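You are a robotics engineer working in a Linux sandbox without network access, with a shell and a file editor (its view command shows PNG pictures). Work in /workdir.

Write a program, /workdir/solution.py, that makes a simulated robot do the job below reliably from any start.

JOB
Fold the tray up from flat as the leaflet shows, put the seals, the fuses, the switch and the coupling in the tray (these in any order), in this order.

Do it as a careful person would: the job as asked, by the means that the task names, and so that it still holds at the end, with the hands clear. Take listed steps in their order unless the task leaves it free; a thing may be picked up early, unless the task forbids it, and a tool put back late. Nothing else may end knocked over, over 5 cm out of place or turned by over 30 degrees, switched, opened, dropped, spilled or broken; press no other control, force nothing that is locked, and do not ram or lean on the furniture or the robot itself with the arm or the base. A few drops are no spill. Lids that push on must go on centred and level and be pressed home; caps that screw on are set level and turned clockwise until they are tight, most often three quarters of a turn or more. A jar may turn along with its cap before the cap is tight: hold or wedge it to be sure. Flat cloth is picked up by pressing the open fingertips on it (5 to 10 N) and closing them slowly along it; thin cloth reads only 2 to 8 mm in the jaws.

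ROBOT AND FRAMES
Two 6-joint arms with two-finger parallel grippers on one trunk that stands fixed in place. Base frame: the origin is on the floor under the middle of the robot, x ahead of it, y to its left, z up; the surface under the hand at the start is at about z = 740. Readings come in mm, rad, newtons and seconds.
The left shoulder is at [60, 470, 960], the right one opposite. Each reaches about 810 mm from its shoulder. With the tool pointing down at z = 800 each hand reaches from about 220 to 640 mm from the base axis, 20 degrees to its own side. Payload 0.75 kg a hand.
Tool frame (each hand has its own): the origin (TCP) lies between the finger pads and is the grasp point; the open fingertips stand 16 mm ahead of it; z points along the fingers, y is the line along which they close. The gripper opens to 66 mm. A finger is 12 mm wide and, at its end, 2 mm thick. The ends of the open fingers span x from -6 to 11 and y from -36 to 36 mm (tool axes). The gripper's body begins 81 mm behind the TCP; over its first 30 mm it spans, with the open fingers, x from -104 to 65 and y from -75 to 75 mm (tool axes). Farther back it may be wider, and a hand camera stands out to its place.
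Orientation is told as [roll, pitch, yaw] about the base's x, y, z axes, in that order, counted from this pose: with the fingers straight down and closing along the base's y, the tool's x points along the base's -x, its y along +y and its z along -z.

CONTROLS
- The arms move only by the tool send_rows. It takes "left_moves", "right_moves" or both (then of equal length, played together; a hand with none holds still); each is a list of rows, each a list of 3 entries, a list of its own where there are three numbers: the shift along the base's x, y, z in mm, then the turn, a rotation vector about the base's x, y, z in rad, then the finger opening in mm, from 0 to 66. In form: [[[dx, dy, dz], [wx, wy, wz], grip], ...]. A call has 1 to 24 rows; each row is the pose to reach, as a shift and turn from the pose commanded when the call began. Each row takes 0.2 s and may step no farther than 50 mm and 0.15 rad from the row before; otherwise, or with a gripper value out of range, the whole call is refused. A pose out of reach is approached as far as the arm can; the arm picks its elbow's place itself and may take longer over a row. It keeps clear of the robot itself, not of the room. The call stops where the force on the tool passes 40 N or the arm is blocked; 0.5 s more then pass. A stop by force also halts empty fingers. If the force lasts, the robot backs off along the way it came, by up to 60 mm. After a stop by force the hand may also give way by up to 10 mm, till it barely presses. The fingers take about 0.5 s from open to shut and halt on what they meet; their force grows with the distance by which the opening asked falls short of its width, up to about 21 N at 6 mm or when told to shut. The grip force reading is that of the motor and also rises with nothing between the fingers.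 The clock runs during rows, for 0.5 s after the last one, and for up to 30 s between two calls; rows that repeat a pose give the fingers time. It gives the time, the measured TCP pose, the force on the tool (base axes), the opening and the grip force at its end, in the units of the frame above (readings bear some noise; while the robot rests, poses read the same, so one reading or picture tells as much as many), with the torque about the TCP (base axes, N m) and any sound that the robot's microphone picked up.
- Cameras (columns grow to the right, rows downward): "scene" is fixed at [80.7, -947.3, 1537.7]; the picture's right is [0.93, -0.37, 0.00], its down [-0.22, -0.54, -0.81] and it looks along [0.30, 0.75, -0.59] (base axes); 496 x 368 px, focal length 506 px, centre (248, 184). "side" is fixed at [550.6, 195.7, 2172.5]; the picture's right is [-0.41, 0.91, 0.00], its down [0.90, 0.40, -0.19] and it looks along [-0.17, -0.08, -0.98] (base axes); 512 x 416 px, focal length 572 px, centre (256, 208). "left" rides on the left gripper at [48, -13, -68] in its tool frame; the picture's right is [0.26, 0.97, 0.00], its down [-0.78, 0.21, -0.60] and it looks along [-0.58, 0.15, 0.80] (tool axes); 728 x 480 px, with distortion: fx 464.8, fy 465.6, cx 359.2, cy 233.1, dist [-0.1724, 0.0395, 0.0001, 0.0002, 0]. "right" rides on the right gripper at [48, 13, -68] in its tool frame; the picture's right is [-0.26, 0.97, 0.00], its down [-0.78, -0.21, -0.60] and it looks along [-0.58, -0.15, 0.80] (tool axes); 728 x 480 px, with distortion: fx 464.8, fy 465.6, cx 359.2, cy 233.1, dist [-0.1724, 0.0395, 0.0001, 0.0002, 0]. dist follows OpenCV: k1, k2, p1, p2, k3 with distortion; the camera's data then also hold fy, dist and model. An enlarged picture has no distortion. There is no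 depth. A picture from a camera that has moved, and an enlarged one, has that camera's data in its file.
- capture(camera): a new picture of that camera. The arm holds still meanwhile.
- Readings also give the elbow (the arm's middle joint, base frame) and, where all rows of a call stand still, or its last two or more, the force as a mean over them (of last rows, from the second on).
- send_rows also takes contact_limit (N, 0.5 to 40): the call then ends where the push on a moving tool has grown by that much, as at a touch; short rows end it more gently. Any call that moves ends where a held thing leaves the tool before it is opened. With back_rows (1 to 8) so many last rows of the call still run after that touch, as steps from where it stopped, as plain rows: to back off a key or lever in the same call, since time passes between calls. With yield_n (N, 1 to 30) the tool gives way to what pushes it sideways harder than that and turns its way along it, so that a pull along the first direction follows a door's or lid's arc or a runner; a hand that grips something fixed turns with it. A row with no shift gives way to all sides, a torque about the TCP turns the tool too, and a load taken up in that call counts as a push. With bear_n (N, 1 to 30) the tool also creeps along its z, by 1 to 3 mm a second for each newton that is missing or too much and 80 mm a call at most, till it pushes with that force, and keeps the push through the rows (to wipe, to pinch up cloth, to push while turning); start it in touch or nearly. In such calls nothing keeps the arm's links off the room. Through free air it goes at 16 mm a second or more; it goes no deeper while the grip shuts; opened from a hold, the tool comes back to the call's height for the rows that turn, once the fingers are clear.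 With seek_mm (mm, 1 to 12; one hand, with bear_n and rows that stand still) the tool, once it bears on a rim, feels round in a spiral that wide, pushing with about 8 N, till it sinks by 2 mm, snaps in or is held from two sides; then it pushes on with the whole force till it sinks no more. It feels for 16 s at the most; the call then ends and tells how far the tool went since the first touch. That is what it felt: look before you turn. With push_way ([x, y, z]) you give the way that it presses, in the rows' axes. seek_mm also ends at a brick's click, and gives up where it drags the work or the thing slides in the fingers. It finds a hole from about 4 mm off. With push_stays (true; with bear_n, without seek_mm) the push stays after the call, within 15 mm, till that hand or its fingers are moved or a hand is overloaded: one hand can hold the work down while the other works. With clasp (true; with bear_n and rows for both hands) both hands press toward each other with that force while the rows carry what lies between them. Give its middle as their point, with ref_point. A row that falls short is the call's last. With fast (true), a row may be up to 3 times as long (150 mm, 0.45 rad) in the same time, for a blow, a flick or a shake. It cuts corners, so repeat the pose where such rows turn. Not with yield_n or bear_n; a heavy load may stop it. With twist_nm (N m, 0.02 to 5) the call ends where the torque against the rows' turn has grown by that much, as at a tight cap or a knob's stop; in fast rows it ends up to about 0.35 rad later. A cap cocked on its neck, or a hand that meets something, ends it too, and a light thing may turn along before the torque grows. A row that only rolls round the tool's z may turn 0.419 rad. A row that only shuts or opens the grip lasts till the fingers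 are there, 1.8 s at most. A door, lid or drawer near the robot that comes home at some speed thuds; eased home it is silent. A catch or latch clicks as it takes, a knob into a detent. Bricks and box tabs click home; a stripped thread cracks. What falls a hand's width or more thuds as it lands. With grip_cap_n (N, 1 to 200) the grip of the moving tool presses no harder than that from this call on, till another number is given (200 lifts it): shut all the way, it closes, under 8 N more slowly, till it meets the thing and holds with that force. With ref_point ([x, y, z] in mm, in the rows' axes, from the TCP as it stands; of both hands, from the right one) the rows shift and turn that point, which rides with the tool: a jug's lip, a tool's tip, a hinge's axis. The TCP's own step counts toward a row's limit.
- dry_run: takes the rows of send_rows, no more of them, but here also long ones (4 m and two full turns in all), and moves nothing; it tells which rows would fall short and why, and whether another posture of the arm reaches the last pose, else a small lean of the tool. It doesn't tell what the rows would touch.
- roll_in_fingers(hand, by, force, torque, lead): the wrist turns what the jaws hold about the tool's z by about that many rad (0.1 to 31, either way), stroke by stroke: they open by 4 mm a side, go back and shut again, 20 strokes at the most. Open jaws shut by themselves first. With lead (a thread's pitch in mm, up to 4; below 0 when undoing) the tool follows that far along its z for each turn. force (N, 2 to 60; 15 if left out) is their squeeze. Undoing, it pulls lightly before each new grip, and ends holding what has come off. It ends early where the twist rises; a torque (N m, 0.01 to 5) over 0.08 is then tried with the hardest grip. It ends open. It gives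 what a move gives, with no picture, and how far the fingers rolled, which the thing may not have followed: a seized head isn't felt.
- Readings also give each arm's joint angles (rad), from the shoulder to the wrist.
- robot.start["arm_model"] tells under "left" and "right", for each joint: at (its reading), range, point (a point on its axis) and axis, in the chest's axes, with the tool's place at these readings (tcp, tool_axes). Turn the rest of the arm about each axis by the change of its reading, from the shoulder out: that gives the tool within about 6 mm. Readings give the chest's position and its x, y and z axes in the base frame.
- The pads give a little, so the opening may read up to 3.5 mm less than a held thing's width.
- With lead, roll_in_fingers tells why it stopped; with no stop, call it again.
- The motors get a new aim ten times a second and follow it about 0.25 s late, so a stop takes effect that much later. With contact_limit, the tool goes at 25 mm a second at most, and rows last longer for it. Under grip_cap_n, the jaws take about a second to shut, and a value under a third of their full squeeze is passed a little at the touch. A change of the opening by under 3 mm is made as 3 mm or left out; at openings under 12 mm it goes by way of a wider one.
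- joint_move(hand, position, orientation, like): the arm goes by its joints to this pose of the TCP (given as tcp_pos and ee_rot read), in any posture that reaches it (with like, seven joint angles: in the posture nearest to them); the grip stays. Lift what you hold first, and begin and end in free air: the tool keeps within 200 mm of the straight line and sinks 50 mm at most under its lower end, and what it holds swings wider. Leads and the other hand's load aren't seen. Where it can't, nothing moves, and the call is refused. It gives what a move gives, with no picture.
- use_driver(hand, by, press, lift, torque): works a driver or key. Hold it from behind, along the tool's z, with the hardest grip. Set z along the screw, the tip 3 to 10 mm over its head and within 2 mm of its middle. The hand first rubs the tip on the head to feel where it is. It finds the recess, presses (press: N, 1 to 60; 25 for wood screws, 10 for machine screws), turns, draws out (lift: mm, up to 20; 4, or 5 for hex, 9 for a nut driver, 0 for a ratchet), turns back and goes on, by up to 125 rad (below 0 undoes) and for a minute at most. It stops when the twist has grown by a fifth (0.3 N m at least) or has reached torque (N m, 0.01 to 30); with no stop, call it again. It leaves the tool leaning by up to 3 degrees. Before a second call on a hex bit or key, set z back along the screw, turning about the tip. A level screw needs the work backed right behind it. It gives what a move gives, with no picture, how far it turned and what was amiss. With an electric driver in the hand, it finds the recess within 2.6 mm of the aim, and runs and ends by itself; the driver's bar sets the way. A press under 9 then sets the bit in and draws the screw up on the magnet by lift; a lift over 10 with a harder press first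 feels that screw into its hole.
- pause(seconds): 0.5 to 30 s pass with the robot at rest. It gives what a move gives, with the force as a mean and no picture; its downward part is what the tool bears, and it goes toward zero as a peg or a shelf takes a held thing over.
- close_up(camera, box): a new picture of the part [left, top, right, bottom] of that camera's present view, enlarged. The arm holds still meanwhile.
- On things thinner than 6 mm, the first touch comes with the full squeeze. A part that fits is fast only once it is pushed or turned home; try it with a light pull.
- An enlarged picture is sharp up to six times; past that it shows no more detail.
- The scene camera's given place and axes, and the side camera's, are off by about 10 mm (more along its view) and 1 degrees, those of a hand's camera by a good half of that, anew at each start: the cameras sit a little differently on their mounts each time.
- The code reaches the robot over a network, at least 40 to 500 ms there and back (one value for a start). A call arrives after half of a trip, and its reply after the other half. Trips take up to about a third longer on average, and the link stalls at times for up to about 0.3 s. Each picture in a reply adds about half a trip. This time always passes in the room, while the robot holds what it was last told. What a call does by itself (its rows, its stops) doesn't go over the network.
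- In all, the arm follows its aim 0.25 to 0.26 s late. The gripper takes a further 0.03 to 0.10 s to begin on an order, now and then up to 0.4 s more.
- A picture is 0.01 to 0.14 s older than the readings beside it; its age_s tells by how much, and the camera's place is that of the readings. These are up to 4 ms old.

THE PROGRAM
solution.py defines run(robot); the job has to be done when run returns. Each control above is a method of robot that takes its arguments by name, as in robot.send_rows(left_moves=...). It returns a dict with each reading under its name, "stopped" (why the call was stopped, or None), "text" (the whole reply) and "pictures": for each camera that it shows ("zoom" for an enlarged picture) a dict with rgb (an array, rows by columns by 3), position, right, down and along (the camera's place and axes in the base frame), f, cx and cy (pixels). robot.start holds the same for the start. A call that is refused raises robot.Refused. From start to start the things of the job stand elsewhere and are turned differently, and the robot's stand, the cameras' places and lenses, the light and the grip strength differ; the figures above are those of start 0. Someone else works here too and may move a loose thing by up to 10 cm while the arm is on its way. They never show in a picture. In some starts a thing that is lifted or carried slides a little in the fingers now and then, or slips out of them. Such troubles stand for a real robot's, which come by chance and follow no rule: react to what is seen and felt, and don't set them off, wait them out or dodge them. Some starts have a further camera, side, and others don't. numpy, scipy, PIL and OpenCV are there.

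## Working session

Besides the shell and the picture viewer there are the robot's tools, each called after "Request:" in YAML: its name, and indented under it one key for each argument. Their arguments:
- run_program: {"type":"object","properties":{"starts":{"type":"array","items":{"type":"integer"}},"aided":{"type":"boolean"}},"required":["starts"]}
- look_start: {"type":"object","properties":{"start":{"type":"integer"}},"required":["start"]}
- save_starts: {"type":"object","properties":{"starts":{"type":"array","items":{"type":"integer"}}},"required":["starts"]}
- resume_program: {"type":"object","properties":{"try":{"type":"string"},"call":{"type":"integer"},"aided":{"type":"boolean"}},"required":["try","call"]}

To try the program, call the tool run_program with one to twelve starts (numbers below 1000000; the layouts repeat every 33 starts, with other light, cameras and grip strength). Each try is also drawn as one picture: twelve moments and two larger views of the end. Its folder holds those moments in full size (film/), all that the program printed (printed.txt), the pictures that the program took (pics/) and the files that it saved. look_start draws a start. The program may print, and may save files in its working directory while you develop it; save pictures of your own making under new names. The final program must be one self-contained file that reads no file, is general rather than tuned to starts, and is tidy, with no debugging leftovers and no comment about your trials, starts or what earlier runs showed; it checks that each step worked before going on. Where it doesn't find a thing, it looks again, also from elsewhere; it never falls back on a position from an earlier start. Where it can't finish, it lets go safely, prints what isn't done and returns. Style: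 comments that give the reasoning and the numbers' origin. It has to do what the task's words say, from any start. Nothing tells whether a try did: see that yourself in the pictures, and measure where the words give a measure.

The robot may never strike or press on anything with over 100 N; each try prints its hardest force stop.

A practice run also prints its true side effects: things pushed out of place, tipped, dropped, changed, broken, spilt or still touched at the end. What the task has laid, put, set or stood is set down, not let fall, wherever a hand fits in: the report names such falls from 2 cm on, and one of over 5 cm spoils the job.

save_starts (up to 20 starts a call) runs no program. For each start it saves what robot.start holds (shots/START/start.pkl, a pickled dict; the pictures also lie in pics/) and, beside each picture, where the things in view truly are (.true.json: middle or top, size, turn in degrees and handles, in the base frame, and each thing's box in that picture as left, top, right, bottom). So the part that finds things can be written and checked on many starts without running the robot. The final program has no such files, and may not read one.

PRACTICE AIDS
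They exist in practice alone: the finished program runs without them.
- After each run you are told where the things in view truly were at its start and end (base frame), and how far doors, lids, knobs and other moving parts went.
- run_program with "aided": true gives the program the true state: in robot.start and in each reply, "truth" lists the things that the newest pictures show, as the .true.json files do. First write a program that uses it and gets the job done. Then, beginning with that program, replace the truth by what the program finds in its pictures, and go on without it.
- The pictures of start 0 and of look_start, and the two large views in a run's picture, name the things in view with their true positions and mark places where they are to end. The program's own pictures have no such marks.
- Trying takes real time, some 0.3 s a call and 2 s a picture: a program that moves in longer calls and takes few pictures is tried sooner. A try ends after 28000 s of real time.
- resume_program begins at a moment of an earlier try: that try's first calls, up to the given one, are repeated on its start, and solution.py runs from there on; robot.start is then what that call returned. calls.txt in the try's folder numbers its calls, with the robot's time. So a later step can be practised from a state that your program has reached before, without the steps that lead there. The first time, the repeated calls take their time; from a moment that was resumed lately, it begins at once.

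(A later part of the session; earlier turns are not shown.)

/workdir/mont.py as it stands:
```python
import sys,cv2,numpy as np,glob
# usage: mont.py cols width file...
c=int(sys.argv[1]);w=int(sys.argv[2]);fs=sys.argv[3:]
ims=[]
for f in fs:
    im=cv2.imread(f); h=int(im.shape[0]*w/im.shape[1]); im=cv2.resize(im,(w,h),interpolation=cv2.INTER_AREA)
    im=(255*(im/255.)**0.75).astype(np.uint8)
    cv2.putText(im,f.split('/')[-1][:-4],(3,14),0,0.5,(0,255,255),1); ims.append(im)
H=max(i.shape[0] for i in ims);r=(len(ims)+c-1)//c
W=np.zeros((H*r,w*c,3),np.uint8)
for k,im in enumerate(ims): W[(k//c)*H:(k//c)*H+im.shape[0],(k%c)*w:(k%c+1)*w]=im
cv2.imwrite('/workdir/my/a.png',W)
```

Request:
resume_program:
  try: "009_start28"
  call: 25
  aided: true

```text
start 28: the program crashed; ended at 139 s after 41 calls; force stops 0; side effects: none; picture: runs/013_start28/film.png
truly, at the start (base frame, mm): tray middle [336.0, 2.0, 741.0], turned -93.0 degrees; seals middle [235.0, 368.0, 751.0], turned 68.0 degrees; tray inside top [340.0, 1.0, 743.0], turned -93.0 degrees; fuses middle [249.0, -272.0, 750.0], turned 147.0 degrees; switch middle [467.0, 201.0, 752.0], turned -29.0 degrees; coupling middle [213.0, -202.0, 755.0], turned -114.0 degrees; tray right front ear middle [237.0, -127.0, 741.0], turned to 0.0 degrees (shut 90.0, open 0.0); tray right outer wall middle [328.0, -133.0, 741.0], turned to 0.0 degrees (shut 90.0, open 0.0); tray left outer wall middle [344.0, 136.0, 741.0], turned to 0.0 degrees (shut 90.0, open 0.0); tray left wall top middle [345.0, 166.0, 741.0], turned to 0.0 degrees (shut 90.0, open 0.0); tray left inner wall middle [347.0, 195.0, 741.0], turned to 0.0 degrees (shut 90.0, open 0.0); tray front wall middle [243.0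, 7.0, 741.0], turned to 0.0 degrees (shut 90.0, open 0.0); tray right wall top middle [326.0, -163.0, 741.0], turned to 0.0 degrees (shut 90.0, open 0.0); tray left front ear middle [252.0, 141.0, 741.0], turned to 0.0 degrees (shut 90.0, open 0.0); tray right inner wall middle [325.0, -192.0, 741.0], turned to 0.0 degrees (shut 90.0, open 0.0); tray left back ear middle [435.0, 130.0, 741.0], turned to 0.0 degrees (shut 90.0, open 0.0)
truly, at the end (base frame, mm): tray middle [330.0, -2.0, 741.0], turned -92.0 degrees; seals middle [235.0, 368.0, 751.0], turned 68.0 degrees; tray inside top [334.0, -2.0, 743.0], turned -92.0 degrees; fuses middle [249.0, -272.0, 750.0], turned 147.0 degrees; switch middle [467.0, 201.0, 752.0], turned -29.0 degrees; coupling middle [213.0, -202.0, 755.0], turned -114.0 degrees; tray right inner wall middle [324.0, -196.0, 742.0], turned to -0.0 degrees (shut 90.0, open 0.0); tray left back ear middle [426.0, 129.0, 742.0], turned to 0.0 degrees (shut 90.0, open 0.0); tray right wall top middle [325.0, -167.0, 742.0], turned to -0.0 degrees (shut 90.0, open 0.0); tray left outer wall middle [334.0, 133.0, 742.0], turned to 0.1 degrees (shut 90.0, open 0.0); tray left wall top middle [335.0, 163.0, 742.0], turned to -0.0 degrees (shut 90.0, open 0.0); tray right outer wall middle [326.0, -137.0, 742.0], turned to 0.0 degrees (shut 90.0, open 0.0); tray back wall middle [423.0, -5.0, 742.0], turned to 0.3 degrees (shut 90.0, open 0.0); tray left inner wall middle [336.0, 192.0, 742.0], turned to -0.0 degrees (shut 90.0, open 0.0); tray right front ear middle [234.0, -134.0, 742.0], turned to 0.0 degrees (shut 90.0, open 0.0); tray right back ear middle [417.0, -139.0, 742.0], turned to 0.0 degrees (shut 90.0, open 0.0)
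truly, parts that move: tray right front ear turns from 90 (shut) to 0 (open) degrees: 0 at the start, 0 to 0 on the way, 0 at the end; tray right outer wall turns from 90 (shut) to 0 (open) degrees: 0 at the start, 0 to 0 on the way, 0 at the end; tray left outer wall turns from 90 (shut) to 0 (open) degrees: 0 at the start, 0 to 0.1 on the way, 0.1 at the end; tray left wall top turns from 90 (shut) to 0 (open) degrees: 0 at the start, 0 to 0 on the way, -0 at the end; tray left inner wall turns from 90 (shut) to 0 (open) degrees: 0 at the start, 0 to 0 on the way, -0 at the end; tray front wall turns from 90 (shut) to 0 (open) degrees: 0 at the start, 0 to 0 on the way, 0 at the end; tray right wall top turns from 90 (shut) to 0 (open) degrees: 0 at the start, 0 to 0 on the way, -0 at the end; tray left front ear turns from 90 (shut) to 0 (open) degrees: 0 at the start, 0 to 0 on the way, 0 at the end
Traceback (most recent call last):
  File "solution.py", line 529, in run
    r=rig.read(rig.robot.joint_move(hand='left',position=p.tolist(),orientation=Rotation.from_matrix(Rr@FINGERS_DOWN).as_euler('xyz').tolist()))
               ~~~~~~~~~~~~~~~~~~~~^^^^^^^^^^^^^^^^^^^^^^^^^^^^^^^^^^^^^^^^^^^^^^^^^^^^^^^^^^^^^^^^^^^^^^^^^^^^^^^^^^^^^^^^^^^^^^^^^^^^^^^^^^^^
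  File "solution.py", line 484, in g
    s.n+=1; r=f(**kw); truth_of(r)
              ~^^^^^^
Refused: it found no way there; nothing moved
```

```bash
cd /workdir; d=$(ls -d runs/*|tail -1); cat $d/log.txt | cut -c1-170; python3 mont.py 6 320 $(ls $d/pics/*.png | grep -v 000_ | tail -18)
```

```text
   hold r at [-36.7 -55.2   3.3] want [-35. -55.   3.] F [ 3.3  1.3 24.1] gap 0.0  
   down l at [126.7  50.3   0.6] want [126.5  50.    0.5] F [ 1.9 -0.2  6.1] gap 51.7  
   push l at [119.1  50.3   0.6] want [119.5  50.    0.5] F [17.3 -4.5  5.9] gap 49.6  
   ##  t53 [336.0, 2.0, 741.0] -93.0 0 
   20 l at [101.7  46.4   9. ] want [116.3  50.   19.6] F [ 14.3 -11.1  -8. ] gap 49.0  
   ##  t56 [333.0, 3.0, 741.0] -92.0 0 
   45 l at [91.4 50.5 25.2] want [104.  50.  39.] F [ 15.9 -10.7  -6.7] gap 49.0  
   ##  t59 [333.0, 3.0, 741.0] -92.0 0 
   let go l at [126.9  50.5  11.6] want [127.6  50.   12.3] F [-13.6  10.4   3.9] gap 49.0  
   ##  t62 [333.0, 3.0, 741.0] -92.0 0 
   90 l at [66.3 49.9 45.6] want [66.5 50.  45.5] F [ 13.9 -10.8  -5.8] gap 49.0  
   ##  t67 [333.0, 3.0, 741.0] -92.0 0 
   let go l at [99.4 51.4 28.9] want [100.2  50.   29.8] F [-13.6   9.6   3.2] gap 49.0  
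   ##  t70 [333.0, 3.0, 741.0] -92.0 0 
   120 l at [44.5 50.  40.4] want [44.5 50.  39.6] F [ 13.1 -10.3  -6.2] gap 49.0  
   ##  t76 [333.0, 3.0, 741.0] -92.0 0 
   let go l at [93.7 51.4 33.8] want [94.8 50.  35.2] F [-13.3   9.4   3. ] gap 49.0  
   ##  t79 [333.0, 3.0, 741.0] -92.0 0 
   150 l at [28.1 50.2 23.8] want [28.4 50.  23.5] F [ 3.7 -1.2  5. ] gap 49.0  
   ##  t87 [333.0, 3.0, 741.0] -92.0 0 
   let go l at [80.  51.  41.5] want [81.5 50.  42.8] F [-12.4   9.6   2. ] gap 49.0  
   ##  t90 [333.0, 3.0, 741.0] -92.0 0 
   170 l at [22.7 50.2  9.3] want [23.2 50.   9.1] F [ 4.  -1.7  4.7] gap 49.0  
   ##  t98 [333.0, 3.0, 741.0] -92.0 0 
   let go l at [73.6 51.5 44.2] want [74.1 50.  44.8] F [-13.8   9.6   2.6] gap 49.0  
   ##  t101 [333.0, 3.0, 741.0] -92.0 0 
   30s l at [87.8 49.7 72.6] want [83.9 50.  63.1] F [ 0.9 -0.4 -3.3] gap 49.0  
   ##  t133 [333.0, 3.0, 741.0] -92.0 0 
   ##  t138 [330.0, -2.0, 741.0] -92.0 0 
```

View /workdir/my/a.png

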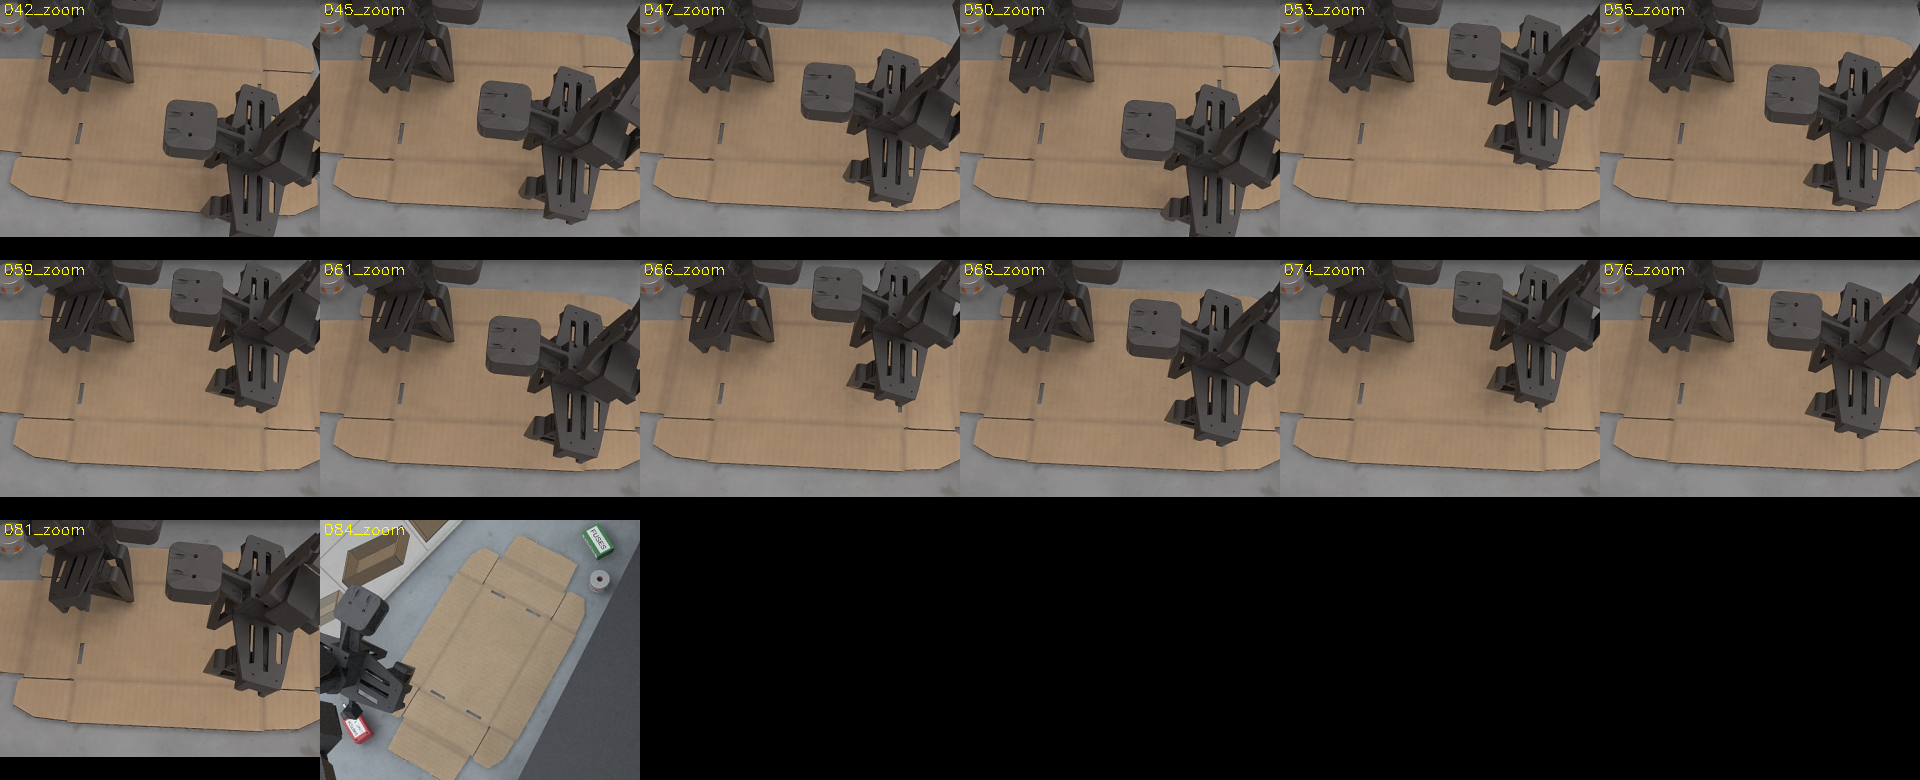

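```bash
cd /workdir && ls && cat src/10_math.py src/20_arm.py
```

```text
__pycache__
a1.py
a2.py
a3.py
a4.py
a5.py
a6.py
b.sh
e.py
kin.py
lib0.py
mock.py
mont.py
my
pics
runs
shots
solution.py
src
start0
vis.py
import time

import cv2
import numpy as np
from scipy.ndimage import map_coordinates
from scipy.optimize import least_squares
from scipy.spatial.transform import Rotation

# ---------------------------------------------------------------- geometry

TABLE = 740.0
UP = np.array([0.0, 0.0, 1.0])
FINGERS_DOWN = np.diag([-1.0, 1.0, -1.0])  # the tool's axes at roll = pitch = yaw = 0
rad, deg, norm = np.radians, np.degrees, np.linalg.norm


class Failed(Exception):
    """A step could not be done."""


def vec(*v):
    return np.array(v, float)


def unit(v):
    return np.asarray(v, float) / norm(v)


def turn(rotvec):
    return cv2.Rodrigues(np.asarray(rotvec, float))[0]


def rotvec(R):
    return Rotation.from_matrix(R).as_rotvec()


def rot_x(a):
    c, s = np.cos(a), np.sin(a)
    return np.array([[1, 0, 0], [0, c, -s], [0, s, c]])


def rot_y(a):
    c, s = np.cos(a), np.sin(a)
    return np.array([[c, 0, s], [0, 1, 0], [-s, 0, c]])


def rot_z(a):
    c, s = np.cos(a), np.sin(a)
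    return np.array([[c, -s, 0], [s, c, 0], [0, 0, 1]])


def wrap(a, period=2 * np.pi):
    return (a + period / 2) % period - period / 2


def tool_axes(along, x_hint):
    """Tool orientation whose fingers point `along` and whose x is nearest to `x_hint`."""
    z = unit(along)
    x = unit(np.asarray(x_hint, float) - z * (z @ x_hint))
    return np.column_stack([x, np.cross(z, x), z])


# ---------------------------------------------------------------- the arms

# Link sizes as robot.start["arm_model"] gives them; the fingertips stand 16 mm ahead of the TCP.
ELBOW = vec(59.55, 0, 300)
UPPER_ARM, ELBOW_BEND = norm(ELBOW), np.arctan2(ELBOW[0], ELBOW[2])
FOREARM, HAND, TIP = 300.0, 199.7, 16.0
JOINT_LOW = vec(-3.0, -1.75, 0.45, -2.2, 0.2, -3.0)    # ranges, less a stretched elbow or wrist
JOINT_HIGH = vec(3.0, 1.15, 3.05, 2.2, 2.14, 3.0)
STIFFNESS = vec(145, 200, 360, 55, 110, 30) * 1000     # N mm per rad, from pressing on the bench


class Pose:
    """Where a hand is to be: the point `at` (tool axes, from the middle of the fingertips) goes to
    `point`; `push` is the force (N) that it is to put on what it touches there."""

    def __init__(self, point, R, gap=0.0, at=(0, 0, 0), push=(0, 0, 0)):
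        self.R, self.gap, self.at = R, float(gap), vec(*at)
        self.point, self.push = vec(*point), vec(*push)

    @property
    def tip(self):
        return self.point - self.R @ self.at

    def but(self, shift=(0, 0, 0), gap=None, push=None):
        return Pose(self.point + shift, self.R, self.gap if gap is None else gap, self.at,
                    self.push if push is None else push)

    def toward(self, other, t):
        start = self.tip + self.R @ other.at
        return Pose(start + t * (other.point - start), turn(t * rotvec(other.R @ self.R.T)) @ self.R,
                    self.gap + t * (other.gap - self.gap), other.at, self.push + t * (other.push - self.push))


class Arm:
    """One arm: its kinematics, its calibration and what its motors were last told."""

    def __init__(self, name):
        self.name = name
        self.side = 1 if name == "left" else -1
        self.shoulder = vec(60, 470 * self.side, 960)
        # Errors found by calibration: joint zeros (6), the hand camera's shift and turn on its
        # mount (3 + 3), and the shift and turn of the whole arm (3 + 3).
        self.errors = np.zeros(18)
        self.q = self.aim = self.told = self.goal = self.lag = None
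        self.gap = 66.0

    def forward(self, q):
        """TCP and tool axes as the robot itself reckons them from joint angles."""
        m = -self.side
        R = rot_z(m * q[0]) @ rot_y(q[1])
        p = self.shoulder + R @ ELBOW
        R = R @ rot_y(q[2])
        p = p + R[:, 2] * FOREARM
        R = R @ rot_z(m * q[3]) @ rot_y(q[4]) @ rot_z(m * q[5])
        return p + R[:, 2] * HAND, R

    def inverse(self, p, R):
        """Joint angles for a TCP pose (elbow up, wrist bent down), or None."""
        m = -self.side
        w = p - R[:, 2] * HAND - self.shoulder
        c = (w @ w - UPPER_ARM ** 2 - FOREARM ** 2) / (2 * UPPER_ARM * FOREARM)
        if abs(c) > 1:
            return None
        bend, azimuth = np.arccos(c), np.arctan2(w[1], w[0])
        lean = np.arctan2(np.hypot(w[0], w[1]), w[2]) - np.arctan2(FOREARM * np.sin(bend), UPPER_ARM + FOREARM * c)
        M = (rot_z(azimuth) @ rot_y(lean + bend)).T @ R
        return vec(m * azimuth, lean - ELBOW_BEND, bend + ELBOW_BEND, m * np.arctan2(M[1, 2], M[0, 2]),
                   np.arccos(np.clip(M[2, 2], -1, 1)), m * np.arctan2(M[2, 1], -M[2, 0]))

    def true_tool(self, q=None, errors=None):
        """Where the middle of the fingertips truly is, and the tool's true axes."""
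        e = self.errors if errors is None else errors
        p, R = self.forward((self.q if q is None else q) + e[:6])
        B = turn(e[15:18])
        return self.shoulder + e[12:15] + B @ (p + R[:, 2] * TIP - self.shoulder), B @ R

    def joints_for(self, pose):
        """Joint readings at which the hand truly has this pose, or None if it is out of reach."""
        e = self.errors
        B = turn(-e[15:18])
        R = B @ pose.R
        q = self.inverse(self.shoulder + B @ (pose.tip - e[12:15] - self.shoulder) - R[:, 2] * TIP, R)
        if q is None or (q < JOINT_LOW).any() or (q > JOINT_HIGH).any():
            return None
        return q - e[:6]

    def where(self, at=(0, 0, 0)):
        tip, R = self.true_tool()
        return tip + R @ at

    def slack(self, q):
        """How far the aim must lead each joint to move it backward and forward. Friction makes this
        dead band; at shoulder and elbow it is lopsided, as gravity helps one way."""
        reach = np.sin(q[1] + ELBOW_BEND)
        return (vec(-3.3, -22.6 - 33 * reach, -12.5, -3.5, -4, -3.5) / 1000,
                vec(3.3, 2.1 - 7 * reach, 2.1, 3.5, 4.5, 3.5) / 1000)

    def give(self, q, pose):
        """How far the aim must lie beyond each joint for the hand to push with pose.push."""
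        if not pose.push.any():
            return np.zeros(6)
        points = [p + R @ (pose.at + TIP * UP) for p, R in map(self.forward, q + np.vstack([np.zeros(6), 1e-5 * np.eye(6)]))]
        return (np.array(points[1:]) - points[0]) / 1e-5 @ pose.push / STIFFNESS

    def aims_along(self, poses):
        """Motor aims that take the joints through these poses in spite of their friction."""
        aims, q, lag, give = [], self.goal_q, self.lag, self.give(self.goal_q, self.goal)
        for pose in poses:
            new = self.joints_for(pose)
            if new is None:
                raise Failed(f"the {self.name} hand can't reach {pose.tip.round()}")
            # The lead swings over to the other side of the band within 1/12 of the band's width.
            new_give = self.give(new, pose)
            lag = np.clip(lag + 12 * (new - q + new_give - give), *self.slack(new))
            q, give = new, new_give
            aims.append((q + lag + give, pose, q, lag))
        return aims
```

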